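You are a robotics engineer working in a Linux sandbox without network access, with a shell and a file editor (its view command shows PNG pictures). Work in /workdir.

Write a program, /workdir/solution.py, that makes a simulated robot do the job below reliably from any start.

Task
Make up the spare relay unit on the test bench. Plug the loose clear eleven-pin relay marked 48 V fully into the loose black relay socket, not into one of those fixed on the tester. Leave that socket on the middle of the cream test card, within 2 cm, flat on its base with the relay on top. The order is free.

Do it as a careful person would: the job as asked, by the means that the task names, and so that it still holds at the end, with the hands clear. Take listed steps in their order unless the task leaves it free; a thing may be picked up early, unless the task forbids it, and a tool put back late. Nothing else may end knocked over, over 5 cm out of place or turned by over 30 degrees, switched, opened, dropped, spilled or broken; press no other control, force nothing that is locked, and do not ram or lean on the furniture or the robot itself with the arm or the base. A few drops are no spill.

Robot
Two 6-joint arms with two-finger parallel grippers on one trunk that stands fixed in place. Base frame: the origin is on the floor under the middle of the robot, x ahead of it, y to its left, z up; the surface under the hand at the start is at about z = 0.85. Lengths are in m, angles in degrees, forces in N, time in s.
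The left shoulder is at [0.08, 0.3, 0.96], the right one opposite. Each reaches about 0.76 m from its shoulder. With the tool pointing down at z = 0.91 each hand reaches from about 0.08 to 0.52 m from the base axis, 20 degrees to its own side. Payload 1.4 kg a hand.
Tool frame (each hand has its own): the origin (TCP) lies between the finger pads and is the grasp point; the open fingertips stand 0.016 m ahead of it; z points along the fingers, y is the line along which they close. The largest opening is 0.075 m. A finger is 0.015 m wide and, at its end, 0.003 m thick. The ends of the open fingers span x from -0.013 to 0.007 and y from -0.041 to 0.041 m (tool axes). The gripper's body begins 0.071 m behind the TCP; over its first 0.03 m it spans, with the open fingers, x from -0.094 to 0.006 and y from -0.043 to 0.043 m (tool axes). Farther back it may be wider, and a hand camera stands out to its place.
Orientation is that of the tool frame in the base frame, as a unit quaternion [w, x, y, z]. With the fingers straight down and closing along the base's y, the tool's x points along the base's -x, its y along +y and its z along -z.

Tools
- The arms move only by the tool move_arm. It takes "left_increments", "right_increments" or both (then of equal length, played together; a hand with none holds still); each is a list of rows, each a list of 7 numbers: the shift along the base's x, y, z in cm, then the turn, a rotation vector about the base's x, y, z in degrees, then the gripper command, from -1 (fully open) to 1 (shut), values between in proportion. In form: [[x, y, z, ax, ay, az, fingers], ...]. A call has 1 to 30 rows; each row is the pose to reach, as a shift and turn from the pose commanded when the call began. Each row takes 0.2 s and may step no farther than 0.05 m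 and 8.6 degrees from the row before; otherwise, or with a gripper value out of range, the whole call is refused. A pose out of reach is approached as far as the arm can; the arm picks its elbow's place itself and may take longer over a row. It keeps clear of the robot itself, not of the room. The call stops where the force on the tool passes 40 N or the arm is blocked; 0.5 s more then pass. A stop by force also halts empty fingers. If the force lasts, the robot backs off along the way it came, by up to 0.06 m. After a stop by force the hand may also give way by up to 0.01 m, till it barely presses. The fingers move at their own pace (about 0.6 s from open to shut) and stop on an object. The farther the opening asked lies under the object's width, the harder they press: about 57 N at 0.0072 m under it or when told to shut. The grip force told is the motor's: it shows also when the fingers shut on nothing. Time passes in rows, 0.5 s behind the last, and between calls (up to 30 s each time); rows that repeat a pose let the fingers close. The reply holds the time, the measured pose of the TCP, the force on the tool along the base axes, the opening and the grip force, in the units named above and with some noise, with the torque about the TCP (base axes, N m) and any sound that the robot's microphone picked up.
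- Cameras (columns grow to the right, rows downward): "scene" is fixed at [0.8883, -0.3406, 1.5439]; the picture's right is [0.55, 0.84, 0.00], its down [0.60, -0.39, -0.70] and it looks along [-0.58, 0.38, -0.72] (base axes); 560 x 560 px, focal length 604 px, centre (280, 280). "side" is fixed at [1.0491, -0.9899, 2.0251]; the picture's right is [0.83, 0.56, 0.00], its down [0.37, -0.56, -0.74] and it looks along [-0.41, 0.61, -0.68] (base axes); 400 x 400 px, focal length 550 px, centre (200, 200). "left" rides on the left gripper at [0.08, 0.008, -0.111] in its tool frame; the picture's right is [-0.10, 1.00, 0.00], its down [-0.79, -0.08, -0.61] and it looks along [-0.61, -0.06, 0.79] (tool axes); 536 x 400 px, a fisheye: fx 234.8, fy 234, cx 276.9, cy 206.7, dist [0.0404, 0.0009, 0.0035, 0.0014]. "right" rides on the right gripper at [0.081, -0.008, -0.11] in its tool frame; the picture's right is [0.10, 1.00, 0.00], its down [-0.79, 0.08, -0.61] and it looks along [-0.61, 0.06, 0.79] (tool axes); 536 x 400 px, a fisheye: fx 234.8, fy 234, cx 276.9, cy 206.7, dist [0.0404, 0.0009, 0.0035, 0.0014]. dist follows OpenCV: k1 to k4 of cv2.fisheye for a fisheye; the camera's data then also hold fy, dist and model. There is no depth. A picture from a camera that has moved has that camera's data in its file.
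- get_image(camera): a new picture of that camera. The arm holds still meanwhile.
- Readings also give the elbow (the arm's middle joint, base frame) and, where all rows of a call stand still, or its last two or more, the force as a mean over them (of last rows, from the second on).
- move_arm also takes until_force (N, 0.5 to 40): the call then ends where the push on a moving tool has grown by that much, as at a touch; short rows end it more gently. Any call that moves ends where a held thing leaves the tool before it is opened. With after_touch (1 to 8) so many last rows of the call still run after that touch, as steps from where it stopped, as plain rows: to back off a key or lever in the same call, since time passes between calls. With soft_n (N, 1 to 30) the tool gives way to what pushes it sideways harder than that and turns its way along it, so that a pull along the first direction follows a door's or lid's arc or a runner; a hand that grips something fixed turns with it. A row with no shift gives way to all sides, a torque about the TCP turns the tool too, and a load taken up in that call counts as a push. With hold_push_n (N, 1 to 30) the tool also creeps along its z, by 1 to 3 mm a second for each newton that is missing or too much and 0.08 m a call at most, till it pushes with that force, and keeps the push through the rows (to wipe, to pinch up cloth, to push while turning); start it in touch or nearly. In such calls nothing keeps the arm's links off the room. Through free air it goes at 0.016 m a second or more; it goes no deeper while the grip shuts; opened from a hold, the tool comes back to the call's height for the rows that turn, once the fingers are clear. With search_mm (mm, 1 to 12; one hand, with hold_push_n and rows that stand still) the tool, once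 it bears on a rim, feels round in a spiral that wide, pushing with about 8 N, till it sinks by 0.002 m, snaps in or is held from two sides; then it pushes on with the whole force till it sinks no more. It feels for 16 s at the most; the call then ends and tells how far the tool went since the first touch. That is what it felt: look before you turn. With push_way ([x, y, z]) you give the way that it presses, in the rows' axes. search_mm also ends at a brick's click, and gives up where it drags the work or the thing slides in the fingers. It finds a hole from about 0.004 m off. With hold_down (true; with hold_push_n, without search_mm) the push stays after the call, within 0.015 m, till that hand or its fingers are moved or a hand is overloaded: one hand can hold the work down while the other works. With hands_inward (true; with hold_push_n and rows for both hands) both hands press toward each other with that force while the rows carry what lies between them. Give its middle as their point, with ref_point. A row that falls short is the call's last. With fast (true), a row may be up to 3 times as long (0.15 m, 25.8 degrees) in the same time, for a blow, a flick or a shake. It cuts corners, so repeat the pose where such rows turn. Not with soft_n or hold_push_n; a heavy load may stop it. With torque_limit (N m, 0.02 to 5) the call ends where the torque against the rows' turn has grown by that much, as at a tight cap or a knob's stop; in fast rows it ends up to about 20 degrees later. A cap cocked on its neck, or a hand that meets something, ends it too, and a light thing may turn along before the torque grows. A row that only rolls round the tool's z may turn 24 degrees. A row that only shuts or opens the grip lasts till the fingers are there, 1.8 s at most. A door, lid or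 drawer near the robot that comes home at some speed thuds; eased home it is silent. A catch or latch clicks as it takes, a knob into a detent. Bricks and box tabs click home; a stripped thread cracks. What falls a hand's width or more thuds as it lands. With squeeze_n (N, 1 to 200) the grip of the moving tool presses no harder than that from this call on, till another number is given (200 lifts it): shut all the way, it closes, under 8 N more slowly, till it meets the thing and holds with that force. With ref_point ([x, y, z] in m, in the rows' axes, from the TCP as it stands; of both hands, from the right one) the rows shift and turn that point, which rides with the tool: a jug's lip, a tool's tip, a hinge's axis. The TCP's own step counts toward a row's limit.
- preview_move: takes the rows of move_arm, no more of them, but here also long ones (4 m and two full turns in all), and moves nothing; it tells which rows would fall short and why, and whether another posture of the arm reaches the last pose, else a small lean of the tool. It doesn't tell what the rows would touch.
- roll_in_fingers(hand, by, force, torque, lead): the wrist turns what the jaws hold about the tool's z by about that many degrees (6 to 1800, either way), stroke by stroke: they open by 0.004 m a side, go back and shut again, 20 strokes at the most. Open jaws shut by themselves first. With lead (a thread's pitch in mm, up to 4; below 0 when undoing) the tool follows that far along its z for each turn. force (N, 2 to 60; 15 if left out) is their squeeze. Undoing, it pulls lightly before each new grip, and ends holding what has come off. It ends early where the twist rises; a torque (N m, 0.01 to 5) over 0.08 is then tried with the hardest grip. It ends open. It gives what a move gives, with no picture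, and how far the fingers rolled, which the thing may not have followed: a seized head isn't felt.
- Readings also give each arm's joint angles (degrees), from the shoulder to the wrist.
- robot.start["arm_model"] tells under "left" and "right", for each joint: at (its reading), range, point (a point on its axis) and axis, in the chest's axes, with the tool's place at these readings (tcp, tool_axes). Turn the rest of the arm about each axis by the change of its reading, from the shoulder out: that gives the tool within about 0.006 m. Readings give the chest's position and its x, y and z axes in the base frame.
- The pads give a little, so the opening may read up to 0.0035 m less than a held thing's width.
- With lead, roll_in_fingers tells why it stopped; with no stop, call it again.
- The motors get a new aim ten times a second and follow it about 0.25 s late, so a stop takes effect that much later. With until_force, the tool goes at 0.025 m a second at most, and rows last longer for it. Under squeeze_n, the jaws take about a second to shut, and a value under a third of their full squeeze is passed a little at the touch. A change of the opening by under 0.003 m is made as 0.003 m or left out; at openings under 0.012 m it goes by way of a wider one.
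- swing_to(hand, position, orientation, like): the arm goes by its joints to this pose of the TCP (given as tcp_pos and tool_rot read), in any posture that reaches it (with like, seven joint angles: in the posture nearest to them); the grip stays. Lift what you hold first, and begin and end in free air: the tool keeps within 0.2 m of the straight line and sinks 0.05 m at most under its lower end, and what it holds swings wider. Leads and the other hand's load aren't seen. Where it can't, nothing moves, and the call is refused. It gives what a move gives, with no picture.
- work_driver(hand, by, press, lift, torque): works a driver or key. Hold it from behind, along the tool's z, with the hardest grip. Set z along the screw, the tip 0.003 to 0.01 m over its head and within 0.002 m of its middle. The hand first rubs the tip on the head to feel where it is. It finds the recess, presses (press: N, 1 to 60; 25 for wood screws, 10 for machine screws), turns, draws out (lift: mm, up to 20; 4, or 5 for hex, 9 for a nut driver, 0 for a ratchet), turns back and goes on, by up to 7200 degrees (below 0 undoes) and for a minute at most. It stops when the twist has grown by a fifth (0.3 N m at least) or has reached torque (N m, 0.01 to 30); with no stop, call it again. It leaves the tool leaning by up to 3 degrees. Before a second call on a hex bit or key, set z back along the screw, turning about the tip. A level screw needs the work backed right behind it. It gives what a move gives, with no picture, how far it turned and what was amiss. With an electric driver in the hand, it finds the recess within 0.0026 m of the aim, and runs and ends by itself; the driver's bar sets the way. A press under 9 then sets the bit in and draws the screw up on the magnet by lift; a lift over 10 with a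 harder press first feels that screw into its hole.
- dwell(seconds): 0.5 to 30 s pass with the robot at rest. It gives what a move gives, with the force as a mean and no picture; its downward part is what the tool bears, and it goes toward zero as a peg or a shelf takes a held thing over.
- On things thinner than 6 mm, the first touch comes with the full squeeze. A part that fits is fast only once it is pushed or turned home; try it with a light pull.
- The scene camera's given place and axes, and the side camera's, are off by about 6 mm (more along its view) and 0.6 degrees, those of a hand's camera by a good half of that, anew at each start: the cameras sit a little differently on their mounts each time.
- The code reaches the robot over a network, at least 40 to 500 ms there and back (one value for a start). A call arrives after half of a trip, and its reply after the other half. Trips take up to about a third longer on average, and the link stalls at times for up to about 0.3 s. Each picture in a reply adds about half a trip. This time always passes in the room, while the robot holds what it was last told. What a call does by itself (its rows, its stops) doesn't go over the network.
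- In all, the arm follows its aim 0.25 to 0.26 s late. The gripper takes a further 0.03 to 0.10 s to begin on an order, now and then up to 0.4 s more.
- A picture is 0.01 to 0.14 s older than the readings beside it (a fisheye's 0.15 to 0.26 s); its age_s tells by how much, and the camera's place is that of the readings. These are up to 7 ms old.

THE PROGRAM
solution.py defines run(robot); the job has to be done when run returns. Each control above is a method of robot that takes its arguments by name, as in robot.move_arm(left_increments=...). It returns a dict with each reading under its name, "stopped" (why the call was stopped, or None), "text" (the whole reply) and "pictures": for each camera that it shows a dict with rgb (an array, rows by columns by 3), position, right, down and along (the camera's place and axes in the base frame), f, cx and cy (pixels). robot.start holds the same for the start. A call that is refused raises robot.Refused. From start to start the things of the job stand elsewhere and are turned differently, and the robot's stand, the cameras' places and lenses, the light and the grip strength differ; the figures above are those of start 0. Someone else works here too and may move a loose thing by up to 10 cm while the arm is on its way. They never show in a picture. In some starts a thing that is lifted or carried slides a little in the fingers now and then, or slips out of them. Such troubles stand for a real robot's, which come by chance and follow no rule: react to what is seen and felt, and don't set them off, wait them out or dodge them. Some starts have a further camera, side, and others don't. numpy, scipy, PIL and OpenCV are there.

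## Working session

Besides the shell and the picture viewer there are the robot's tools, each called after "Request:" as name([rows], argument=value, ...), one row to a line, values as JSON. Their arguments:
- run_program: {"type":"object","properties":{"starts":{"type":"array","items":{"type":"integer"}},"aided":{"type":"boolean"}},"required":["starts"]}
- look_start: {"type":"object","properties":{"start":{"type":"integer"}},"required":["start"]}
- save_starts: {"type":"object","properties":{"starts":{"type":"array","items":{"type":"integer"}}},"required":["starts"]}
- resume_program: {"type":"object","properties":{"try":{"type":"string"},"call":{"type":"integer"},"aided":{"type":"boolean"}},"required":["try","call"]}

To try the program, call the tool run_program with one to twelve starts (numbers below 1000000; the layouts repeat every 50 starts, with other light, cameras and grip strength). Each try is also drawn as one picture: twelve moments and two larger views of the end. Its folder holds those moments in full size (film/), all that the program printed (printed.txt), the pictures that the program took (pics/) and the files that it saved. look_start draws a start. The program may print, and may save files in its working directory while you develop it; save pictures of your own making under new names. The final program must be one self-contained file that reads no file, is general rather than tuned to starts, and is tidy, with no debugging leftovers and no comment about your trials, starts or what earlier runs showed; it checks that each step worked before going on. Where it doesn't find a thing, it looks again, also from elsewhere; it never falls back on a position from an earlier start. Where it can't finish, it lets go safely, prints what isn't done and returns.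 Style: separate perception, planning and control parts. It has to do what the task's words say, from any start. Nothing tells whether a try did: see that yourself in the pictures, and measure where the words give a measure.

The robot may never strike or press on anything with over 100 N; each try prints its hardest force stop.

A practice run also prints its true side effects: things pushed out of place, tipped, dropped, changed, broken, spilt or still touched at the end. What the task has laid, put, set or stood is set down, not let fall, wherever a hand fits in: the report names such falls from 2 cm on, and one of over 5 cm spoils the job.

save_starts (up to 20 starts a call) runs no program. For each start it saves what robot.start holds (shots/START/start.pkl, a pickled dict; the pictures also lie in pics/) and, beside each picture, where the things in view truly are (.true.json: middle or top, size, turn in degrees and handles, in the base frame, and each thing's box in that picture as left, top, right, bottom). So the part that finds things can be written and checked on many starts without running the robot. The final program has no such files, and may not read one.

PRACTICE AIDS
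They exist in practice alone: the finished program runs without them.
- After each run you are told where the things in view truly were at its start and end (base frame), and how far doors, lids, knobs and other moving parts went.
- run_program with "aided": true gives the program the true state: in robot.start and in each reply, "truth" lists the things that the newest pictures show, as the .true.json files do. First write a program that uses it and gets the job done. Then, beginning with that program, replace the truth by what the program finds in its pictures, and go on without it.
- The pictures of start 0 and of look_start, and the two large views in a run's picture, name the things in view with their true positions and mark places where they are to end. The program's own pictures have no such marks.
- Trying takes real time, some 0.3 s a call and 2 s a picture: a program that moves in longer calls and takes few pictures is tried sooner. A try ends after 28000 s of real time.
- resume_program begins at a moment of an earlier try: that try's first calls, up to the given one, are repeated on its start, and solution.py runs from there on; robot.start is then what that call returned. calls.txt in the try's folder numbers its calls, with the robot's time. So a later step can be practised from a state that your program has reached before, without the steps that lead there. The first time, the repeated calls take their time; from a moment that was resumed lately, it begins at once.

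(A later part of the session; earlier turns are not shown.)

```bash
cd /workdir/dev; cat src/i_job.py
```

```text
# ======================================================================================
# Control: the job
# ======================================================================================

ROUNDS = 30             # of looking over the bench and doing the next step
PATIENCE = 8            # how often the same trouble is put up with
CENTRED = 0.011         # how near the card's middle the unit has to measure
SEATED = 0.0025         # measured gap between relay and socket that counts as none
SURE_PUSH = 26          # more than any relay needs, N
HARDEST_PUSH = 34
VANTAGE_POINTS = [np.array([x, y, BENCH_Z]) for x in (0.42, 0.58) for y in (0.08, -0.08, 0.24, -0.24, -0.38)]


@dataclass
class Load:
    """A thing in a hand, and the place it came from."""
    arm: Arm
    kind: Kind
    grasp: Grasp
    in_hand: Pose
    home: Pose

    @property
    def pose(self):
        return self.arm.pose @ self.in_hand

    @property
    def points(self):
        return self.in_hand @ self.kind.shape.outline

    def tool_for(self, pose):
        """Where the tool has to go for the thing to be in this pose."""
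        return pose @ self.in_hand.inv + self.arm.level * UP

    @property
    def slid(self):
        return np.linalg.norm(self.in_hand @ self.grasp.tool.p) > 0.012


class Job:
    def __init__(self, robot):
        self.robot = robot
        self.arms = {side: Arm(robot, side) for side in LINKAGES}
        self.overview = TopView(Picture(robot.start['pictures']['scene']))
        self.bench, self.load = Bench(), None
        self.kinds = [SOCKET, RELAY]
        self.things = {}
        self.viewpoints, self.seated = [], False

    # ---- looking around --------------------------------------------------------------

    def park(self):
        for arm in self.arms.values():
            arm.park(self.bench)

    def alone(self, side):
        """One arm, with the other one out of its way."""
        self.arms[HOLDER if side == WATCHER else WATCHER].park(self.bench)
        return self.arms[side]

    def inspect(self, spot, side=None, leans=STEEP):
        arm = self.alone(side or sides_for(spot)[0])
        arm.travel(looking_pose(arm.side, self.bench, spot, leans), self.bench)
        return arm.look()

    def examine(self, spot):
        """The things round a spot, each with its view. Glare can hide much, so doubts are met with other views."""
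        seen = []
        for again, (leans, side) in enumerate(itertools.product((STEEP, SLANTING), sides_for(spot))):
            top = self.inspect(spot, side, leans)
            things = things_near(top, spot, self.kinds, self.things.values(), self.bench.edge)
            for thing in things:
                if thing.score > FOUND:
                    self.arms[side].level = thing.level
            seen += [(thing, top) for thing in things]
            certain = [thing.centre for thing, _ in seen if thing.score > CERTAIN]
            if (seen or again) and all(among(thing.centre, certain) for thing, _ in seen):
                break
        return [(thing, top) for thing, top in seen if thing.score > FOUND]

    def survey(self):
        """Map the bench and find the socket and the relay, apart or together; gives each with its best view."""
        self.bench = Bench()
        self.park()
        scene = TopView(Picture(self.robot.get_image(camera='scene')['pictures']['scene']))
        self.bench = Bench([self.overview, scene, *(arm.look() for arm in self.arms.values())])
        expected = [thing.centre for thing in self.things.values()]
        seen, visited = [], []
        for spot in expected + likely_spots(self.bench.tops, self.bench.edge) + VANTAGE_POINTS:
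            if not among(spot, visited + [thing.centre for thing, _ in seen if thing.score > CERTAIN]):
                visited.append(spot)
                seen += self.examine(spot)
            found = {thing.kind: (thing, top) for thing, top in sorted(seen, key=lambda view: view[0].score)}
            if UNIT in found or LOOSE_UNIT in found or (SOCKET in found and RELAY in found):
                return found
        missing = ' and the '.join(kind.name for kind in (SOCKET, RELAY) if kind not in found)
        raise Interrupted(f'the {missing} could not be found')

    def find_card(self):
        hints = sorted((top.card() for top in self.bench.tops), key=lambda hint: -hint.score)
        for spot in [hint.middle for hint in hints if hint.score > 0.1] + VANTAGE_POINTS:
            card = self.inspect(spot).card()
            if card.score > CARD_SEEN and apart(card.middle, spot) > 0.06:
                card = self.inspect(card.middle).card()
            if card.score > CARD_SEEN:
                return card
        raise Interrupted('the test card could not be found')

    # ---- picking and placing ---------------------------------------------------------

    @staticmethod
    def sight(top, thing, reach):
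        seen = track(top, thing, reach, 2.5)
        if seen.score < STILL_THERE or apart(seen.centre, thing.centre) > reach + 0.01:
            raise Interrupted(f'the {thing.kind.name} is no longer where it was seen')
        return seen

    @staticmethod
    def confirm(top, thing):
        seen = track(top, thing, 0.012, 0.15)
        if seen.score < GLIMPSED:
            raise Interrupted(f'the {thing.kind.name} is no longer in front of the hand')
        return seen if np.linalg.norm(seen.centre - thing.centre) < 0.004 or trusted(top, seen, thing) else thing

    def approach(self, thing, grasp):
        """Bring the open fingers round a thing, looking again before every step; gives it as last seen."""
        arm = self.alone(grasp.side)
        arm.grip(grasp.opening(self.bench, thing.pose))
        arm.travel(backed(thing.pose @ grasp.tool, STANDOFF), self.bench)
        stages = [(STANDOFF, 0.008), (STANDOFF / 2, 0.005), (0, 0.0025)]
        for looks in range(12):
            if len(stages) == 3:
                seen = self.sight(arm.look(), thing, 0.025 if looks else SEARCH)
                thing = Sighting(thing.kind, thing.pose.stepped((seen.pose - thing.pose) / max(looks, 1)))
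            else:
                thing = self.confirm(arm.look(), thing)
            goal = thing.pose @ grasp.tool
            error = backed(goal, stages[0][0]) - arm.pose
            if max(np.linalg.norm(error[:3]), 0.04 * np.linalg.norm(error[3:])) < stages[0][1] + looks * 0.0003:
                stages.pop(0)
                if not stages:
                    return thing
            arm.move(backed(goal, stages[0][0]))
            if (arm.pose - backed(goal, stages[0][0]))[2] > 0.012:
                break
        raise Interrupted(f'the hand does not settle at the {thing.kind.name}')

    def pick(self, thing, grasp):
        """Grip a thing where it lies."""
        seen, arm = self.approach(thing, grasp), self.arms[grasp.side]
        arm.grip(0)
        if abs(arm.width - grasp.width) > 0.005:
            raise Interrupted(f'the fingers did not close on the {thing.kind.name}')
        in_hand = arm.pose.inv @ seen.pose
        in_hand = in_hand + [0, -(in_hand @ grasp.tool.p)[1], 0]
        self.load, arm.level = Load(arm, thing.kind, grasp, in_hand, seen.settled.pose), seen.level

    def lift(self):
        self.load.arm.move(self.load.arm.pose + CARRY_HEIGHT * UP, step=0.01)
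        self.check_load()

    def check_load(self):
        """Make sure that the thing is still held, and see how it sits in the fingers; gives the view."""
        load, arm = self.load, self.load.arm
        if arm.width < load.grasp.width - 0.006:
            raise Interrupted(f'the {load.kind.name} slipped out')
        top, expected = arm.look(), Sighting(load.kind, load.pose)
        seen = track(top, expected, 0.035, 0.15 if load.kind is RELAY else 3)
        if trusted(top, seen, expected):
            load.in_hand = arm.pose.inv @ seen.pose
        return top

    def carry(self, pose, exactly=False):
        """Take the held thing to just above a pose, looking at it often so that it is not dragged if it sinks.

        With `exactly`, it has to stay where it was gripped.
        """
        load, seat = self.load, self.load.in_hand
        for leg in load.arm.legs(load.tool_for(pose) + CARRY_HEIGHT * UP, self.bench, load.points):
            load.arm.follow(leg)
            self.check_load()
            if exactly and load.slid:
                raise Interrupted(f'the {load.kind.name} has slid in the fingers')
            if np.linalg.norm(load.in_hand.p - seat.p) > 0.008:
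                return self.carry(pose, exactly)

    def lower(self, pose):
        """Lower the held thing until the bench holds the hand back."""
        arm, tool = self.load.arm, self.load.tool_for(pose)
        for height in (0.012, *np.arange(0.004, -0.025, -0.004)):
            arm.move(tool + height * UP, step=0.006, push=(0, tool.p))
            if arm.pose.p[2] - tool.p[2] > height + (0.006 if height > 0.01 else 0.003):
                break

    def release(self):
        load, arm, self.load = self.load, self.load.arm, None
        if load.kind in self.things:
            self.things[load.kind] = Sighting(load.kind, load.pose).settled
        arm.move(arm.pose, push=(0, arm.pose.p))
        arm.grip(load.grasp.width + SLACK)
        arm.draw_back()

    def bring(self, thing, goals):
        """Carry a thing to one of the goals, or a step nearer to them, and lower it there; gives grasp and pose."""
        plan = plan_move(self.bench, thing, goals)
        if plan is None:
            raise Interrupted(f'no way to move the {thing.kind.name} was found')
        grasp, pose = plan
        self.pick(thing, grasp)
        self.put(pose)
        return plan

    def put(self, pose):
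        self.lift()
        self.carry(pose)
        self.lower(pose)

    def relocate(self, thing, goals):
        self.bring(thing, goals)
        self.release()

    # ---- plugging --------------------------------------------------------------------

    def watch(self, socket):
        """Bring the free hand's camera to the socket, and find both parts from each of its viewpoints."""
        holder, watcher = self.load.arm, self.arms[WATCHER]
        holder.grip(0, Arm.FIRM)
        watcher.travel(backed(watching_poses(socket.pose, holder.pose)[0], STANDOFF), self.bench)
        socket = self.sight(watcher.look(), socket, 0.045)
        self.viewpoints, tops, sockets = watching_poses(socket.settled.pose, holder.pose), [], []
        for viewpoint in self.viewpoints:
            watcher.move(viewpoint)
            tops.append(watcher.look())
            socket = self.sight(tops[-1], socket, 0.025)
            sockets.append(socket.pose)
        pair = Pair(tops, sockets, self.load.pose)
        self.observe(pair, tops, leap=0.03)
        return pair

    def look_round(self):
        """A view from each of the watcher's viewpoints, beginning where it stands."""
        watcher, tops = self.arms[WATCHER], {}
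        here, there = np.argsort([np.linalg.norm(pose.p - watcher.pose.p) for pose in self.viewpoints])
        tops[here] = watcher.look()
        watcher.move(self.viewpoints[there])
        tops[there] = watcher.look()
        return [tops[0], tops[1]]

    def observe(self, pair, tops, leap=0.012):
        load, own, before = self.load, self.check_load(), pair.socket
        score = pair.update(own, tops, load.pose, load.arm.pose)
        if score < STILL_THERE or np.linalg.norm(pair.socket.p - before.p) > leap or pair.level_mouth.R[2, 2] < 0.97:
            raise Interrupted('the relay and the socket could not be made out')
        load.in_hand = load.arm.pose.inv @ pair.relay

    def steer(self, pair, tip, R, push=None, step=0.005):
        """Move the relay so that its spigot ends at `tip` with the axes `R`, both reckoned from the socket's mouth."""
        relay = pair.level_mouth @ Pose(tip - R @ SPIGOT_TIP, R)
        self.load.arm.move(relay @ self.load.in_hand.inv, step, push and (push, relay @ SPIGOT_TIP))
        self.observe(pair, self.look_round())

    def start_spigot(self, pair):
        """Land the leaning spigot just short of the bore and draw it across, so that its low edge drops in."""
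        leaning, poised = turn('x', -LEAN), np.array([0, -0.003, 0.005])
        for _ in range(5):
            self.steer(pair, poised + 0.004 * UP, leaning, step=0.01)
            for _ in range(4):
                self.steer(pair, poised, leaning)
                if (abs(pair.tip - poised) < [0.0012, 0.002, 0.003]).all():
                    break
            for depth in (0, 0.002, 0.004):
                self.steer(pair, poised * [1, 1, 0] - depth * UP, leaning, push=0.7, step=0.003)
                if pair.tip[2] < 0.0016:
                    break
            self.steer(pair, [0, 0.004, -0.001] - depth * UP, leaning, push=0.7, step=0.001)
            if pair.tip[2] < -0.001 and np.linalg.norm(pair.tip[:2]) < 0.0025:
                return
            self.steer(pair, pair.tip * [1, 1, 0] + 0.008 * UP, leaning)
        raise Interrupted('the spigot did not find the bore')

    def press(self, pair):
        """Stand the relay upright in the bore and push ever harder, keeping it square, until it is home."""
        self.load.home = None
        self.things = {UNIT: Sighting(UNIT, SOCKET.settled(pair.socket))}
        if pair.gaps.mean() > 0.009:
            self.steer(pair, pair.tip, turn('x', -LEAN / 2), push=1.5, step=0.003)
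        arm, trim = self.load.arm, np.zeros(3)
        arm.snapped = False
        for force in range(3, HARDEST_PUSH, 3):
            snapped = arm.snapped
            self.steer(pair, pair.tip * [0.5, 0.5, 1], Rotation.from_rotvec(trim).as_matrix(), push=force, step=0.004)
            if pair.gaps.mean() < SEATED and (snapped or force > SURE_PUSH):
                self.seated, self.kinds = True, [SOCKET, RELAY, UNIT]
                return
            if force > 8 and pair.gaps.mean() > 0.011:
                break
            tilt = (pair.level_mouth - pair.relay)[3:] @ pair.mouth.R * [1, 1, 0]
            trim = np.clip(trim + 0.5 * (tilt - np.clip(tilt, -0.015, 0.015)), -0.08, 0.08)
        raise Interrupted('the relay did not go home')

    def finish_plugging(self):
        self.release()
        self.arms[WATCHER].draw_back()

    def plug(self, socket, relay, grasp):
        self.pick(relay, grasp)
        self.lift()
        self.carry(socket.pose + (SOCKET_TOP - SPIGOT_TIP), exactly=True)
        self.kinds = [SOCKET, RELAY, UNIT, LOOSE_UNIT]
        pair = self.watch(socket)
        self.start_spigot(pair)
        self.press(pair)
        self.finish_plugging()

    def press_again(self, thing):
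        """Push home a relay that stands in the socket."""
        grasp = max(plugging_grasps(), key=lambda grasp: plugging_margin(thing.pose, grasp))
        if plugging_margin(thing.pose, grasp) < -3 or thing.pose.R[2, 2] < 0.99:
            raise Interrupted('the relay cannot be pushed home where it is')
        seat = Pose(thing.kind.body.mean(0) - RELAY.body.mean(0), np.eye(3))
        self.pick(thing, Grasp(grasp.side, seat @ grasp.tool, grasp.width))
        self.load = Load(self.load.arm, RELAY, grasp, self.load.in_hand @ seat, None)
        self.press(self.watch(Sighting(SOCKET, thing.pose)))
        self.finish_plugging()

    # ---- the order of work -----------------------------------------------------------

    def assemble(self, things):
        """One step towards a plugged relay: plug, or else set the socket ready, or else lay the relay ready."""
        socket, relay = things[SOCKET], things[RELAY]
        without_relay, without_socket, without_both = (self.bench.knowing(things.values(), kinds)
                                                       for kinds in ([RELAY], [SOCKET], things))
        self.bench, self.seated = without_relay, False
        grasp = max(plugging_grasps(), key=lambda grasp: grasp.ease(without_relay, relay.pose))
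        ease, hand = grasp.ease(without_relay, relay.pose), relay.pose @ grasp.tool @ np.linspace(0, CAMERA, 8)
        in_the_way = ease < grasp.ease(without_both, relay.pose) - 5
        if ease > IMPOSSIBLE and not in_the_way and station_merit(without_both, socket.pose, grasp, 3) > IMPOSSIBLE:
            self.plug(socket, relay, grasp)
        elif ease > IMPOSSIBLE and (goals := stations(without_socket, grasp, hand)):
            self.bench = without_socket
            self.relocate(socket, goals)
        else:
            self.relocate(relay, handy_poses(without_relay))

    def deliver(self, unit_seen):
        """Stand the unit on the card, and shift it until the hand's camera sees it on the middle."""
        card = self.find_card()
        grasp, pose = self.bring(unit_seen, [(0, Pose(card.middle, turn('z', yaw))) for yaw in range(0, 360, 15)])
        for _ in range(3 if apart(pose.p, card.middle) < 0.001 else 0):
            top = self.check_load()
            way = way_to_middle(top, self.load.pose, yaws=card.yaw + np.array([-5, 0, 5]), shown=0.25)
            if way is None or np.linalg.norm(way) < CENTRED / 2 or grasp.ease(self.bench, pose + way) == IMPOSSIBLE:
                break
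            pose = pose + way
            self.put(pose)
        self.release()

    def step(self):
        """Look over the bench and do what is next; true once nothing is left to do."""
        found = self.survey()
        things = self.things = {kind: seen.settled for kind, (seen, _) in found.items()}
        joined = [found[kind][0] for kind in (UNIT, LOOSE_UNIT) if kind in found]
        if not joined:
            self.assemble(things)
            return False
        kind = best(joined).kind
        self.things = {kind: things[kind]}
        self.bench = self.bench.knowing([things[kind]], [kind])
        if not self.seated:
            self.press_again(things[kind])
            return False
        seen, top = found[UNIT]
        way = way_to_middle(top, seen.pose) if things[UNIT].pose.R[2, 2] > 0.99 else None
        if way is not None and np.linalg.norm(way) < CENTRED:
            return True
        self.deliver(things[UNIT])
        return False

    def let_go(self):
        """Put down what is still held and draw both hands back."""
        for _ in range(3):
            try:
                load = self.load
                if load and load.home and load.arm.width > 0.01:
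                    home, load.home = load.home, None
                    self.put(home)
                if load:
                    self.release()
                self.bench = Bench()
                for arm in self.arms.values():
                    if arm.opening == 0:
                        arm.grip(0.06)
                    if arm.pose.p[2] < BENCH_Z + 0.08:
                        arm.draw_back()
                self.park()
                return
            except Interrupted as trouble:
                print(trouble)


def run(robot):
    job, done, troubles = Job(robot), False, collections.Counter()
    for _ in range(ROUNDS):
        try:
            done = job.step()
        except Interrupted as trouble:
            print(trouble)
            troubles[str(trouble)] += 1
            job.let_go()
        if done or PATIENCE in troubles.values():
            break
    job.let_go()
    if done:
        print('The relay is plugged in and the unit stands on the middle of the test card.')
    else:
        print('Not done: ' + ('the unit is not on the middle of the test card.' if job.seated else
                              'the relay is not plugged in, and the unit is not on the test card.'))
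```

```bash
cd /workdir/dev; cat src/f_plan.py; cat src/e_kin.py; cat build.sh
```

```text
# ======================================================================================
# Planning: free space, grasps and places
# ======================================================================================

LINKAGES = {side: Linkage(side) for side in ('left', 'right')}
HOLDER, WATCHER = 'left', 'right'
CAMERA = np.array([0.08, 0, -0.11])
CLUTTER_HEIGHT = 0.10   # assumed of whatever is neither bare bench nor a known thing
STANDOFF = 0.06         # from where a grasp is approached
CARRY_HEIGHT = 0.025
LEG = 0.022             # how far a thing is carried between two looks at it
SLACK = 0.022           # how much wider than a thing the fingers open
TIGHT_SLACK = 0.012     # the same where something lies close beside it
WIDEST = 0.075
LEAN = 11               # degrees the relay leans while its spigot feels for the bore
STEEP, SLANTING = (15, 25, 35, 45), (45, 35)     # leans of a looking hand
IMPOSSIBLE = -np.inf


def ranked(options):
    """Of some (merit, option), the possible ones, the best first."""
    return sorted((option for option in options if option[0] > IMPOSSIBLE), key=lambda option: -option[0])


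@functools.cache
def hand_points(opening):
    """Points all over a hand with its camera and wrist, in the tool frame."""
    parts = finger_solids(opening) + [PALM, block('hand', (60, 100), 28, (-130, -90)),
                                      block('hand', (-84, -4), 40, (-200, -100))]
    points = np.vstack([np.linspace(part.corners[:, None], part.corners, 4).reshape(-1, 3) for part in parts])
    return np.unique(points.round(3), axis=0)


class Bench:
    """Where the bench top is and how high things stand on it, from a few top views."""

    def __init__(self, tops=(), things=()):
        self.tops, self.things = tops, things
        self.heights = np.full(MAP_POINTS.shape[:2], CLUTTER_HEIGHT, np.float32)
        if tops:
            self.edge = front_edge(tops)
            taken = ~np.any([top.bare for top in tops], 0) & (MAP_X > self.edge + 0.02)[:, None]
            self.heights *= cv2.morphologyEx(np.uint8(taken), cv2.MORPH_OPEN, np.ones((3, 3)))
            self.off_card = self.distances(np.max([smooth(top.cream, 2) for top in tops], 0) > 0.6)
            self.clear_of_things()
        self.tight, self.wide = grown(self.heights, 1), grown(self.heights, 6)
        self.room = self.distances(self.heights > 0)

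    def clear_of_things(self):
        """Put the known things in with their true outlines, instead of the blots they left in the pictures."""
        count, blots, stats, middles = cv2.connectedComponentsWithStats(np.uint8(self.heights > 0))
        for thing, _ in self.things:
            near = apart(MAP_POINTS, thing.centre)
            small = stats[blots, cv2.CC_STAT_AREA] * CELL ** 2 < 0.012
            self.heights[(near < 0.055) | (small & (near < 0.11))] = 0
        for thing in (thing for thing, stays in self.things if stays):
            paint(self.heights, thing.outline, thing.outline[:, 2].max() - BENCH_Z)

    @staticmethod
    def distances(mask):
        return cv2.distanceTransform(np.uint8(~mask), cv2.DIST_L2, 5) * CELL

    def knowing(self, things, but=()):
        """This bench with these things on it, but for the kinds that are being moved."""
        return Bench(self.tops, [(thing, thing.kind not in but) for thing in things])

    def whole(self):
        """This bench with all known things on it."""
        return self.knowing([thing for thing, _ in self.things])

    def clearance(self, points, heights):
        return (points[:, 2] - BENCH_Z - heights[cells(points)]).min()

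    def crowding(self, points):
        """Demerit of having the hand at these points."""
        return sum(weight * max(0, -self.clearance(points, heights))
                   for weight, heights in ((800, self.tight), (100, self.wide)))

    def merit(self, point):
        """Merit of a place to put something: well on the bench, far from other things, off the card."""
        room = self.room[cells(point)]
        if point[0] < self.edge + 0.03 or room < 0.05:
            return IMPOSSIBLE
        return (300 * min(room, 0.11) + 100 * min(self.off_card[cells(point)], 0.06)
                + np.interp(point[0] - self.edge, (0, 0.075, 0.12), (0, 60, 70))
                - sum(self.toll(thing.centre, point) for thing, stays in self.things if not stays))

    def toll(self, start, end):
        """Demerit of carrying something between two points: a little for the way, much for passing over things."""
        room = self.room[cells(np.linspace(start, end, 20))].min()
        return 40 * apart(start, end) + 1500 * max(0.04 - room, 0)

    def places(self):
        """Points between the arms where there is room, as (merit, point), the best first."""
        points = [np.array([x, y, BENCH_Z]) for x in np.arange(max(0.38, self.edge + 0.04), 0.59, 0.02)
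                  for y in np.arange(-0.1, 0.2, 0.02)]
        return ranked((self.merit(point), point) for point in points)

    def route(self, linkage, start, goal, points, height, spacing=0.04):
        """Joint angles from start to goal, raised at the shoulder so that the points clear everything by `height`."""
        way = np.linalg.norm(linkage.forward(goal).p - linkage.forward(start).p)
        path = np.linspace(start, goal, int(max(np.linalg.norm(goal - start) / 4.5, way / spacing)) + 2)
        lifts, shoulder = np.zeros(len(path)), np.eye(6)[1]

        def too_low(q):
            return self.clearance(linkage.forward(q) @ points, self.wide) < height

        for i, q in enumerate(path):
            while lifts[i] < 40 and too_low(q - lifts[i] * shoulder):
                lifts[i] += 0.5
        steps = np.arange(len(path))
        ramps = (lifts - 0.7 * np.maximum(abs(steps[:, None] - steps) - 1, 0)).max(1)
        return [*(path - np.outer(ramps, shoulder)), goal - lifts[-1] * shoulder]


@dataclass(frozen=True, eq=False)
class Grasp:
    side: str
    tool: Pose              # in the thing's frame
    width: float
    offset: float = 0.0     # from the thing's middle, along its y

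    @classmethod
    def of(cls, side, kind, R, offset=0.0):
        """The grasp with these tool axes, as near the body's middle as keeps the fingertips within the thing."""
        middle = kind.body.mean(0) + [0, offset, 0]
        tips = Pose(middle, R) @ [(-0.013, 0, 0.016), (0.007, 0, 0.016)]
        below = np.maximum(kind.shape.corners.min(0) + 0.004 - tips.min(0), 0)
        above = np.maximum(tips.max(0) + 0.004 - kind.shape.corners.max(0), 0)
        return cls(side, Pose(middle + below - above, R), round(float(np.ptp(kind.body @ R[:, 1])), 4), offset)

    def opening(self, bench, pose):
        """How far to open the fingers round a thing in this pose."""
        crowded = bench.clearance(pose @ self.tool @ hand_points(self.width + SLACK + 0.008), bench.tight) < 0
        return min(self.width + (TIGHT_SLACK if crowded else SLACK), WIDEST)

    def ease(self, bench, pose):
        """Merit of taking or leaving a thing in this pose with this grasp."""
        tool = pose @ self.tool
        if tool.R[2, 2] > -0.5 or tool.p[1] * LINKAGES[self.side].sign < -0.16:
            return IMPOSSIBLE
        points, linkage = tool @ hand_points(min(self.width + SLACK, WIDEST)), LINKAGES[self.side]
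        margin = min(linkage.margin(tool), linkage.margin(tool + CARRY_HEIGHT * UP), standoff_margin(self.side, tool))
        if margin < 2 or points[:, 2].min() < BENCH_Z + 0.002:
            return IMPOSSIBLE
        return (min(margin, 17) + margin / 30 - bench.crowding(points) - 8 * tool.R[2, 2]
                - 10 * (self.width + SLACK > WIDEST) - 330 * abs(self.offset))


def backed(tool, distance):
    """A tool pose drawn back and up."""
    return tool + distance * unit(UP - tool.R[:, 2])


def standoff_margin(side, tool):
    """The margin at the standoff, which the arm need not reach in full."""
    return LINKAGES[side].margin(backed(tool, STANDOFF)) + 4


@functools.cache
def grasps(kind):
    """Across two sides of the relay's cover; or across any two faces of the socket, also near its ends."""
    closing = [(turn('z', yaw) @ TOOL_DOWN, 0) for yaw in (0, 90, 180, 270)]
    if kind is SOCKET:
        closing += [(R, offset) for R, _ in closing[1::2] for offset in (-0.022, 0.022)]
        closing += [(turn('x', 90), 0), (turn('x', -90), 0)]
    options = [Grasp.of(side, kind, R @ turn('y', angle), offset)
               for side in LINKAGES for R, offset in closing for angle in range(0, 360, 15)]
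    return [grasp for grasp in options if grasp.offset * grasp.tool.R[1, 2] < 0.001]


@functools.cache
def plugging_grasps():
    """Grasps at 45 degrees on the relay's cover: they suit it both lying and standing."""
    return [Grasp.of(HOLDER, RELAY, tool_axes(towards, -45)) for towards in (90, 180, 270, 0)]


def stopovers(bench, kind):
    """Every way to put a thing down at a free place, as (merit, pose)."""
    places = [place for place in bench.places() if abs(place[1][1]) < 0.11]
    places.sort(key=lambda place: 150 * place[1][0] - place[0])
    return [(-3.0 * (rest is not kind.rests[0]), kind.resting(turn('z', yaw) @ rest, point))
            for _, point in places[:1] for rest in kind.rests[:5] for yaw in range(0, 360, 15)]


def handy_poses(bench):
    """The ways to put the relay down that let it be taken up for plugging, as (merit, pose)."""
    rated = [(grasp.ease(bench, pose), merit, pose)
             for merit, pose in stopovers(bench, RELAY) for grasp in plugging_grasps()]
    return [(merit + ease, pose) for ease, merit, pose in rated if ease > 12]


def plan_move(bench, thing, goals):
    """The first leg, as (grasp, pose), of the shortest way to one of the goals, which are (merit, pose)."""
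    takes = ranked((grasp.ease(bench, thing.pose), grasp) for grasp in grasps(thing.kind))
    for _ in range(4):
        legs = [(merit + ease + grasp.ease(bench, pose), grasp, pose) for ease, grasp in takes for merit, pose in goals]
        merit, grasp, pose = max(legs, key=lambda leg: leg[0], default=(IMPOSSIBLE, None, None))
        if merit > IMPOSSIBLE:
            return grasp, pose
        leaves = [grasp for grasp in grasps(thing.kind) if any(grasp.ease(bench, pose) > 12 for _, pose in goals)]
        goals = [(merit, pose) for merit, pose in stopovers(bench, thing.kind)
                 if any(grasp.ease(bench, pose) > 12 for grasp in leaves)]
    return None


def sides_for(spot):
    """The hands that can look at a spot, the handier one first."""
    sides = ['left', 'right'] if spot[1] > 0.07 else ['right', 'left']
    return sides if abs(spot[1]) < 0.22 else sides[:1]


def looking_pose(side, bench, spot, leans):
    """A tool pose from which the hand camera has a close, clear view of a spot, with the first lean that suits."""
    linkage = LINKAGES[side]
    towards = heading(spot - linkage.base)
    for distance, lean in itertools.product((0.21, 0.25, 0.3, 0.4), leans):
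        R = tool_axes(towards, lean)
        tool = Pose(spot - distance * tool_axes(towards, lean + 10)[:, 2] - R @ CAMERA, R)
        tool = tool + UP * max(0, 0.015 - bench.clearance(tool @ hand_points(WIDEST), bench.wide))
        if linkage.margin(tool) > 8:
            return tool
    return parking_pose(side)


def parking_pose(side):
    sign = LINKAGES[side].sign
    return Pose(np.array([0.38, 0.27 * sign, BENCH_Z + 0.18]), tool_axes(-20 * sign, 25))


def watching_poses(socket, holder):
    """Opposite the holder and half aside, with the camera low, looking between the fingers at the socket."""
    poses = []
    for towards in heading(-holder.R[:, 2]) - np.array([0, 45]):
        R = tool_axes(towards, 45)
        poses.append(Pose(socket.p + turn('z', towards) @ [-0.19, 0, 0.072] - R @ CAMERA, R))
    return poses


def plugging_margin(socket, grasp):
    """The least margin of both arms while plugging, with the socket in this pose and the relay in this grasp."""
    mouth = socket @ SOCKET_TOP
    tool = Pose(mouth, socket.R) @ grasp.tool
    watchers = watching_poses(socket, tool)
    leant = (tool + -SPIGOT_TIP).turned(turn(socket.R[:, 0], -LEAN), mouth)
    return min(*(LINKAGES[HOLDER].margin(pose) for pose in (tool, leant)), standoff_margin(HOLDER, tool),
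               *(LINKAGES[WATCHER].margin(pose) for pose in watchers), standoff_margin(WATCHER, watchers[0]))


def station_merit(bench, socket, grasp, least_margin):
    """Merit of plugging with the socket in this pose and the relay in this grasp."""
    margin, tool = plugging_margin(socket, grasp), socket @ (grasp.tool + SOCKET_TOP)
    if margin < least_margin or socket.R[2, 2] < 0.99:
        return IMPOSSIBLE
    return (1.5 * min(margin, 20) + bench.merit(socket.p) - bench.crowding(tool @ hand_points(0.06))
            - max(bench.crowding(watcher @ hand_points(WIDEST)) for watcher in watching_poses(socket, tool)))


def stations(bench, grasp, avoid=()):
    """The best poses for the socket while plugging, away from the points in `avoid`, as (merit, pose)."""
    points = [point for _, point in bench.places() if all(apart(point, other) > 0.075 for other in avoid)]
    offset = heading(-grasp.tool.R[:, 2])
    poses = [Pose(point, turn('z', towards - offset)) for point in points for towards in range(58, 100, 3)]
    return ranked((station_merit(bench, pose, grasp, 9), pose) for pose in poses)[:12]


# ======================================================================================
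# Planning: the arms' kinematics
# ======================================================================================

TOOL_DOWN = np.diag([-1.0, 1.0, -1.0])


def tool_axes(towards, lean):
    """Fingers down, then leant `lean` degrees towards the heading `towards`."""
    return turn('z', towards) @ turn('y', -lean) @ TOOL_DOWN


class Linkage:
    """One arm: a turret, three pitch joints, a yaw joint and a roll joint (angles in degrees)."""

    LOW = np.array([-148.0, -88, 2, -88, 2, -118])
    HIGH = np.array([173.0, 118, 175, 88, 178, 118])
    STRAIGHT = np.array([0.0, 0, 90, 0, 90, 0])
    SHOULDER, UPPER_ARM, FOREARM, WRIST, TOOL = 0.02, 0.264, (0.245, 0.06), 0.074, (0.1663, -0.044)
    STRAIGHT_TOOL = np.array([[0.0, 0, 1], [0, 1, 0], [-1, 0, 0]])

    def __init__(self, side):
        self.sign = s = 1 if side == 'left' else -1
        self.base = np.array([0.06, 0.3 * s, 0.96])
        self.axes = np.array([[0.0, 0, -s], [0, 1, 0], [0, 1, 0], [0, 1, 0], [0, 0, s], [-s, 0, 0]])
        self.links = np.array([(x, 0, z) for x, z in (
            (self.SHOULDER, 0), (0, self.UPPER_ARM), self.FOREARM, (self.WRIST, 0), (0, 0), self.TOOL)])

    def chain(self, q):
        """The joints' places and axes, and the tool's pose."""
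        turns = Rotation.from_rotvec(self.axes * (q - self.STRAIGHT)[:, None], degrees=True).as_matrix()
        frames = np.array(list(itertools.accumulate(turns, np.matmul)))
        places = self.base + np.cumsum([np.zeros(3), *np.einsum('ijk,ik->ij', frames, self.links)], 0)
        tool = Pose(places[-1], frames[-1] @ self.STRAIGHT_TOOL)
        return places[:-1], np.einsum('ijk,ik->ij', frames, self.axes), tool

    def forward(self, q):
        return self.chain(q)[2]

    def solve(self, pose):
        """Joint angles for a tool pose, or for as near as the arm gets; and how much farther it could stretch."""
        x, y, z = pose @ [self.TOOL[1], 0, -self.TOOL[0]] - self.base
        turret = np.arctan2(y, x)
        hand = turn('z', -np.degrees(turret)) @ pose.R @ self.STRAIGHT_TOOL.T
        pitch, yaw = np.arctan2(-hand[2, 0], hand[0, 0]), np.arcsin(np.clip(hand[1, 0], -1, 1))
        roll = np.arctan2(-hand[1, 2], hand[1, 1])
        out, up = np.hypot(x, y) - self.SHOULDER - self.WRIST * np.cos(pitch), z + self.WRIST * np.sin(pitch)
        upper, lower = self.UPPER_ARM, np.hypot(*self.FOREARM)
        longest = upper + lower - 0.001
        span = np.clip(np.hypot(out, up), 0.05, longest)
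        shoulder = np.arctan2(out, up) - np.arccos((upper ** 2 + span ** 2 - lower ** 2) / (2 * upper * span))
        elbow = np.arctan2(*self.FOREARM[::-1]) - np.arcsin((span ** 2 - upper ** 2 - lower ** 2) / (2 * upper * lower))
        angles = [-self.sign * turret, shoulder, elbow, pitch - shoulder - elbow, self.sign * yaw, -self.sign * roll]
        return self.STRAIGHT + np.degrees(angles), longest - np.hypot(out, up)

    def inverse(self, pose):
        return self.solve(pose)[0]

    def margin(self, pose):
        """Degrees left to the nearest joint limit, 2 mm of stretch counting as one; negative out of reach."""
        q, spare = self.solve(pose)
        return min((q - self.LOW).min(), (self.HIGH - q).min(), spare / 0.002)

    def torques(self, q, force, point):
        """Joint torques that make the hand exert `force` at `point`."""
        places, axes, _ = self.chain(q)
        return np.cross(axes, point - places) @ force
#!/bin/bash
# build.sh [extra.py ...]: concatenates src/* (+ extras) into solution.py
cat /workdir/dev/src/*.py "$@" > /workdir/solution.py
```

```bash
cd /workdir/dev; cat src/d_find.py
```

```text
# ======================================================================================
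# Perception: finding and tracking the things
# ======================================================================================

CELL = 0.004
MAP_X, MAP_Y = np.arange(0.22, 0.82, CELL), np.arange(-0.56, 0.56, CELL)
MAP_POINTS = np.dstack(np.broadcast_arrays(MAP_X[:, None], MAP_Y, BENCH_Z))

# Fitting stages: pixel size (m), subsamples, whether the background may be cluttered, rounds.
ROUGH_FIT = [(0.002, 2, False, 8), (0.0012, 2, True, 8)]
FINE_FIT = [(0.0007, 2, True, 10)]
PAIR_FIT = [(0.0012, 2, True, 8), (0.0006, 3, True, 10)]
# Agreement of a thing's edges with the picture, from which it counts as ...
SURE = 0.7              # seen beyond doubt
STILL_THERE = 0.48      # seen where it is expected
GLIMPSED = 0.35         # seen between the fingers
# Credence of a thing that is looked for among others, from which it counts as ...
CERTAIN = 0.74          # needing no second look
FOUND = 0.66            # what it is taken for
DOUBTFUL = 0.5          # worth a look from another side
GLARE = 1.25
CARD_SEEN = 0.3
FARTHEST = 0.72         # how far ahead things are looked for
SEARCH = 0.06           # how far from its expected place a thing may seem to be at a first look


def cells(points):
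    """Map indices of points."""
    return tuple(np.clip(np.round((points[..., i] - ticks[0]) / CELL).astype(int), 0, len(ticks) - 1)
                 for i, ticks in enumerate((MAP_X, MAP_Y)))


def apart(a, b):
    """Level distance between points."""
    return np.linalg.norm((a - b)[..., :2], axis=-1)


def among(point, points):
    return any(apart(point, other) < 0.05 for other in points)


def paint(image, points, value):
    """Fill the hull of some points in a map."""
    return cv2.fillConvexPoly(image, cv2.convexHull(np.int32(np.column_stack(cells(points)[::-1]))), value)


def fixed(pose):
    return Unknown(pose, 1e-6, 1e-4)


class TopView:
    """A picture laid out flat on the bench, in colours relative to the bench top."""

    def __init__(self, picture):
        self.picture = picture
        rgb, self.seen = picture.sample(picture.pose.inv @ MAP_POINTS, 2)
        rgb = smooth(np.maximum(rgb, 1), 1)
        nearness = self.seen / np.linalg.norm(MAP_POINTS - picture.pose.p, axis=2) ** 2 + 1e-9
        lightness = np.minimum(rgb.mean(2), np.percentile(rgb.mean(2)[nearness >= nearness.mean()], 80))
        self.whites = np.average(rgb.reshape(-1, 3), 0, (nearness * lightness ** 4).ravel())
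        for sigma in (40, 25, 15):
            self.image = np.float32(rgb / self.whites) @ TO_OPPONENT
            light, red, yellow = self.image[..., 0], *(self.image[..., i] / self.image[..., 0] for i in (1, 2))
            oddness = (np.log(light) / 0.35) ** 2 + (red ** 2 + yellow ** 2) / 0.07 ** 2
            self.whites = local_mean(rgb, np.float32(self.seen * np.exp(-oddness)), sigma)
        self.dark = np.float32(self.seen * np.clip(1 - light, 0, 1))
        pale = self.seen & (light > 0.6) & (abs(red) < 0.15) & (yellow < 0.38)
        self.cream = np.float32(pale * np.clip((yellow - 0.02) / 0.1, 0, 1))
        self.bare = self.seen & (oddness < 2) | (self.cream > 0.5)

    def white(self, point):
        return self.whites[cells(point)]

    def shows(self, points):
        return self.picture.sample(self.picture.pose.inv @ np.reshape(points, (1, -1, 3)), 1)[1][0]

    def bare_round(self, outline):
        """How much of what shows round a thing is bare bench or card."""
        eye = self.picture.pose.p
        hidden = paint(np.zeros_like(self.dark), eye + (outline - eye) * (BENCH_Z - eye[2]) / (outline - eye)[:, 2:], 1)
        ring = grown(hidden, 7) > grown(hidden, 2)
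        shown = self.shows(MAP_POINTS[ring])
        return self.bare[ring][shown].sum() / max(shown.sum(), 1)

    def steps(self):
        """How far out, at each place along the front, a stretch of bare bench follows a stretch of something else."""
        ahead, behind = (cv2.erode(np.uint8(mask[:, abs(MAP_Y) < 0.35]), np.ones((10, 1)), anchor=(0, row))
                         for mask, row in ((self.bare, 0), (self.seen & ~self.bare, 9)))
        steps = ahead[2:] & behind[:-2]
        return MAP_X[1:-1][steps.argmax(0)][steps.any(0)]

    def dark_spots(self):
        """Small dark places on a light ground as (strength, point), the strongest first."""
        strength = smooth(self.dark, 3) - 1.3 * smooth(self.dark, 9) / (smooth(np.float32(self.seen), 9) + 1e-3)
        peaks = (strength == grown(strength, 5)) & (strength > 0.06)
        return sorted(zip(strength[peaks], MAP_POINTS[peaks]), key=lambda spot: -spot[0])

    def card(self, yaws=range(0, 180, 6), shown=0.5):
        """The cream rectangle of the card's size that stands out best, with at least the share `shown` in view."""
        offsets = np.dstack(np.indices((45, 45)) - 22) * CELL
        seen, gloom = np.float32(self.seen), np.clip(2 * self.dark - 0.8, 0, 1)
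        cards = []
        for yaw in yaws:
            beyond = (abs(offsets @ turn('z', yaw)[:2, :2]) - CARD_SIZE / 2).max(2)
            inside, around = np.clip(0.5 - beyond / CELL, 0, 1), (beyond > CELL / 2) & (beyond < 0.018)
            means = [cv2.filter2D(image, -1, part) / np.maximum(cv2.filter2D(seen, -1, part), shown * part.sum())
                     for image, part in ((self.cream - gloom, inside), (self.cream + 0.5 * gloom, np.float32(around)))]
            scores = smooth(means[0] - means[1], 0.7)
            peak = np.unravel_index(scores.argmax(), scores.shape)
            cards.append(Card(MAP_POINTS[peak], yaw, scores[peak]))
        return best(cards)


@dataclass(frozen=True)
class Card:
    middle: np.ndarray
    yaw: float
    score: float


@dataclass(frozen=True)
class Sighting:
    kind: Kind
    pose: Pose
    score: float = 1.0

    @property
    def centre(self):
        return self.pose @ self.kind.shape.centre

    @property
    def outline(self):
        return self.pose @ self.kind.shape.outline

    @property
    def settled(self):
        return Sighting(self.kind, self.kind.settled(self.pose))

    @property
    def level(self):
        """How much higher than the bench it seems to rest."""
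        return self.centre[2] - self.settled.centre[2]


def edges(image, pixels, weights):
    return np.dstack([weight * slope for channel, weight in enumerate(weights)
                      for slope in np.gradient(smooth(image[..., channel].copy(), pixels))])


def agreement(patch, drawing, covered, scale, weights=(1,)):
    """Correlation of a drawing's edges with the patch's, for every place the drawing can take in it."""
    pixels = max(scale / patch.distance / patch.step, 0.5)
    usable, region = 1 - grown(~patch.usable, pixels), grown(covered, 2 * pixels)
    seen = edges(patch.image, pixels, weights) * usable[..., None]
    drawn = edges(drawing, pixels, weights) * region[..., None]
    energy = (drawn ** 2).sum(2)
    product, seen_energy, drawn_energy = (cv2.matchTemplate(a, b, cv2.TM_CCORR) for a, b in (
        (seen, drawn), ((seen ** 2).sum(2), region), (usable, energy)))
    return product / np.sqrt(np.maximum(seen_energy, 0.2 * energy.sum()) * np.maximum(drawn_energy, 0.6 * energy.sum()))


def likeness(patch, camera, shape, pose, scale, ground=1.0):
    """A map of how well the shape suits each place in the patch; its middle is the patch's middle."""
    frame = patch.frame(camera)
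    local = frame.inv @ pose
    local = local + (local @ shape.centre) * [-1, -1, 0]
    corners = local @ shape.outline
    half = min(int(abs(corners[:, :2] / corners[:, 2:]).max() / patch.step) + 4, patch.size // 2)
    rendering = Rendering(2 * half + 1, patch.step, [(shape, local)], 2)
    return agreement(patch, rendering.nominal(ground), rendering.cover[..., 0] < 0.5, scale)


def slide(patch, camera, shape, pose, scale):
    """Shift a pose across the line of sight to where the shape suits the patch; the three best (agreement, pose)."""
    scores, frame = likeness(patch, camera, shape, pose, scale), patch.frame(camera)
    centre = frame.inv @ (pose @ shape.centre)
    peaks = sorted(np.argwhere(scores == grown(scores, 2)), key=lambda peak: -scores[tuple(peak)])[:3]
    shifts = [(peak[::-1] - len(scores) // 2) * patch.step * centre[2] - centre[:2] for peak in peaks]
    return [(scores[tuple(peak)], pose + frame.R[:, :2] @ shift) for peak, shift in zip(peaks, shifts)]


def support(view):
    """How well the edges of the view's things, as they are placed, agree with the picture."""
    patch = view.patch(0.0008)
    rendering = view.render(patch, 2)
    drawing = (Comparison(patch, rendering, False).predicted + rendering.nominal()) / 2
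    return float(agreement(patch, drawing, rendering.cover[..., 0] < 0.5, 0.001)[0, 0])


def fit(top, kind, pose, schedule, shift=(0.012, 0.012, 0.008), angle=(2.5, 2.5, 12)):
    thing = Unknown(pose, shift, angle, kind.shape)
    view = View(top.picture, fixed(top.picture.pose), [thing], top.white(pose.p))
    adjust([view], schedule)
    return Sighting(kind, thing.pose, support(view))


def best(sightings):
    return max(sightings, key=lambda sighting: sighting.score)


def on_bench(kind, pose, eye):
    """The pose moved along the line of sight until the thing touches the bench."""
    sight = pose @ kind.shape.centre - eye
    return pose + sight * (BENCH_Z - (pose @ kind.shape.outline)[:, 2].min()) / sight[2]


def detail(top, thing):
    """How well what shows within a thing's outline, colours and all, agrees with its model."""
    placed = Unknown(thing.pose, 1, 1, thing.kind.shape)
    view = View(top.picture, fixed(top.picture.pose), [placed], top.white(thing.pose.p))
    patch = view.patch(0.0008)
    rendering = view.render(patch, 2)
    inside = grown(rendering.cover[..., 0] > 0.05, max(0.003 / patch.distance / patch.step, 1)) == 0
    patch.usable &= inside
    return float(agreement(patch, rendering.nominal(), inside, 0.0007, (1, 1.5, 1.5))[0, 0])


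def credence(top, thing, edge):
    """How far a sighting is to be believed: by its edges, its details and whether it lies free on the bench."""
    if (abs(thing.outline[:, 2].min() - BENCH_Z) > 0.03 or thing.centre[0] < edge - 0.02
            or top.shows(thing.outline).mean() < 0.8 or thing.score < STILL_THERE):
        return 0
    return 0.45 * thing.score + 0.35 * detail(top, thing) + 0.2 * top.bare_round(thing.outline)


def right_way_round(top, thing):
    """The best fitting of the poses that have much the same outline."""
    pose, middle = thing.pose, thing.pose @ thing.kind.body.mean(0)
    twins = [pose] + [pose.turned(pose.R @ R @ pose.R.T, middle) for R in thing.kind.twins]
    return best(fit(top, thing.kind, twin, FINE_FIT) for twin in twins)


def recognise(top, spot, kinds):
    """The best account of what lies at a spot: which of the kinds, on which face, turned how."""
    camera = top.picture.pose
    patch = Patch(top.picture, camera, spot, 0.1 if UNIT in kinds else 0.075, 0.0022, top.white(spot))
    guesses = []
    for kind in kinds:
        for rest in kind.rests:
            turns = (turn('z', yaw) @ rest for yaw in range(0, 360, 18))
            poses = (on_bench(kind, Pose(spot - R @ kind.shape.centre, R), camera.p) for R in turns)
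            slid = (slide(patch, camera, kind.shape, pose, 0.002)[0] for pose in poses)
            guesses.append(best(Sighting(kind, on_bench(kind, pose, camera.p), score) for score, pose in slid))
    guesses.sort(key=lambda guess: -guess.score)
    found = best(fit(top, guess.kind, guess.pose, ROUGH_FIT) for guess in guesses[:5])
    return right_way_round(top, found) if found.score > STILL_THERE - 0.03 else found


def track(top, thing, reach, tilt):
    """A thing seen anew, within `reach` of where it is expected and turned by a few times `tilt` at most."""
    camera = top.picture.pose
    patch = Patch(top.picture, camera, thing.centre, 0.055 + reach, 0.0012, top.white(thing.centre))
    guesses = [pose for _, pose in slide(patch, camera, thing.kind.shape, thing.pose, 0.0012)
               if 0.003 < np.linalg.norm(pose.p - thing.pose.p) < reach]

    def refit(pose):
        lean = tilt if np.linalg.norm(pose.p - thing.pose.p) < 0.008 else max(tilt, 2)
        return fit(top, thing.kind, pose, ROUGH_FIT[1:] + FINE_FIT, reach / 3, (lean, lean, 3 * lean))

    stayed, moved = refit(thing.pose), map(refit, guesses)
    return best([stayed] + [seen for seen in moved if seen.score > stayed.score + 0.05])


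def trusted(top, seen, expected):
    """From close by a thing shows only in part, so it takes a clear or a far better fit to believe it has moved."""
    return seen.score > np.clip(fit(top, expected.kind, expected.pose, []).score + 0.3, STILL_THERE, SURE)


def front_edge(tops):
    """Where the bench begins; a fixed camera knows its place better than a hand's does, and so counts more."""
    steps = np.concatenate([np.repeat(top.steps(), 3 if top.picture.dist is None else 1) for top in tops])
    return np.median(steps) if len(steps) else MAP_X[0]


def likely_spots(tops, edge):
    """Points on the bench where something small and dark lies, those that most views agree on first."""
    views = [[(strength, point) for strength, point in top.dark_spots() if edge - 0.02 < point[0] < FARTHEST]
             for top in tops]

    def votes(point):
        return sum(max([strength for strength, other in view if among(point, [other])], default=0) for view in views)

    spots = sorted((spot for view in views for spot in view), key=lambda spot: -votes(spot[1]) - spot[0])
    return [point for _, point in spots if votes(point) > 0.25][:14]


def things_near(top, spot, kinds, expected, edge):
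    """What a close view may show round a spot; each thing is left out of the picture once it is found."""
    top.picture.glare, things = GLARE, []

    def weigh(thing):
        score = credence(top, thing, edge) + 0.06 * any(apart(thing.centre, other.centre) < 0.1 for other in expected)
        if score > DOUBTFUL:
            things.append(Sighting(thing.kind, thing.pose, score))
        if score > FOUND:
            top.picture.hide(thing.outline, 1)
        return score > FOUND

    for thing in expected:
        if apart(thing.centre, spot) < 0.1:
            seen = track(top, thing, SEARCH, 2.5)
            if seen.score > SURE:
                weigh(right_way_round(top, seen))
    for _, point in [dark for dark in top.dark_spots() if apart(dark[1], spot) < 0.1][:3]:
        while top.shows(point).all() and weigh(recognise(top, point, kinds)):
            pass
    return things


def way_to_middle(top, pose, **card):
    """The shift from the unit, standing in this pose, to the middle of the card; None if the card does not show."""
    picture = copy.deepcopy(top.picture)
    picture.hide(pose @ UNIT.shape.outline, 1)
    picture.pose = picture.pose + (BENCH_Z - pose.p[2]) * UP
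    seen = TopView(picture).card(**card)
    return (seen.middle - pose.p) * [1, 1, 0] if seen.score > CARD_SEEN else None


def camera_correction(top, tool, opening):
    """From the fingers in a hand camera's picture: what moves that camera, in tool axes, to its true place."""
    fingers = Unknown(tool, 0.003, 0.35, Shape(finger_solids(opening)))
    tips = tool @ np.array([(0, side * (opening / 2 + 0.012), 0.012) for side in (-1, 1)])
    adjust([View(top.picture, fixed(top.picture.pose), [fingers], top.white(tool.p), tips)],
           [(0.002, 2, False, 10), (0.0008, 2, True, 10)])
    return fingers.pose.inv @ tool


class Pair:
    """The held relay and the socket, followed by the holder's camera and by a watching one from two viewpoints.

    The two arms' readings disagree by more than the fit allows, so all poses are in the frame of the
    holder's readings, and the watcher's cameras are placed in it by way of the socket they see.
    """

    def __init__(self, watchers, sockets, relay):
        """`sockets` are as seen from each of the watcher's viewpoints, `relay` as seen by the holder."""
        self.sockets, self.socket, self.relay = sockets, sockets[0], relay
        self.up = sockets[0].R[:, 2]
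        shifts, votes = (np.indices((61, 61, 61)).reshape(3, -1).T - 30) * 1.2 * MM, 0
        for top, socket in zip(watchers, sockets):
            eye, centre = self.socket @ socket.inv @ top.picture.pose, relay @ RELAY.shape.centre
            patch = Patch(top.picture, eye, centre, 0.08, 0.001, top.white(socket.p))
            scores = likeness(patch, eye, RELAY.shape, relay, 0.0012, ground=0.6)
            places = patch.frame(eye).inv @ (centre + shifts)
            indices = (places[:, 1::-1] / places[:, 2:]).T / patch.step + len(scores) // 2
            votes = votes + map_coordinates(scores, indices, order=1)
        self.socket = self.socket + -shifts[votes.argmax()]

    def update(self, holder, watchers, relay, tool):
        """Fit both things to new top views, with the holder's tool in this pose; gives the poorest edge agreement."""
        things = [Unknown(self.socket, 0.008, 2.5, SOCKET.shape), Unknown(relay, 0.002, 1.5, RELAY.shape)]
        views = []
        for top, socket in zip(watchers, self.sockets):
            to_watcher = socket @ self.socket.inv
            eye = Unknown(to_watcher.inv @ top.picture.pose, 0.008, 2.5)
            for solid in finger_solids(0.034, [np.sign((tool.inv @ eye.pose.p)[1])]):
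                top.picture.hide(to_watcher @ (tool @ solid.corners), 2)
            views.append(View(top.picture, eye, things, top.white(socket.p)))
        adjust(views, PAIR_FIT[:1])
        adjust([View(holder.picture, fixed(holder.picture.pose), things, holder.white(relay.p)), *views], PAIR_FIT[1:])
        self.socket, self.relay = (thing.pose for thing in things)
        self.sockets = [view.picture.pose @ view.camera.pose.inv @ self.socket for view in views]
        return min(support(view) for view in views)

    @property
    def mouth(self):
        """The socket's axes, at the top of its bore."""
        return Pose(self.socket @ SOCKET_TOP, self.socket.R)

    @property
    def level_mouth(self):
        """The same for the socket flat on the bench, should it have been tipped a little."""
        R = self.socket.R @ Rotation.align_vectors([self.up @ self.sockets[0].R], [UP])[0].as_matrix()
        return Pose(self.socket.p + R @ SOCKET_TOP, R)

    @property
    def tip(self):
        """Where the end of the relay's spigot is, from the mouth."""
        return self.mouth.inv @ (self.relay @ SPIGOT_TIP)

    @property
    def gaps(self):
        """How high the corners of the relay's base plate stand over the socket."""
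        corners = [(x, y, 0) for x in (-0.0175, 0.0175) for y in (-0.0175, 0.0175)]
        return (self.mouth.inv @ (self.relay @ corners))[:, 2]
```

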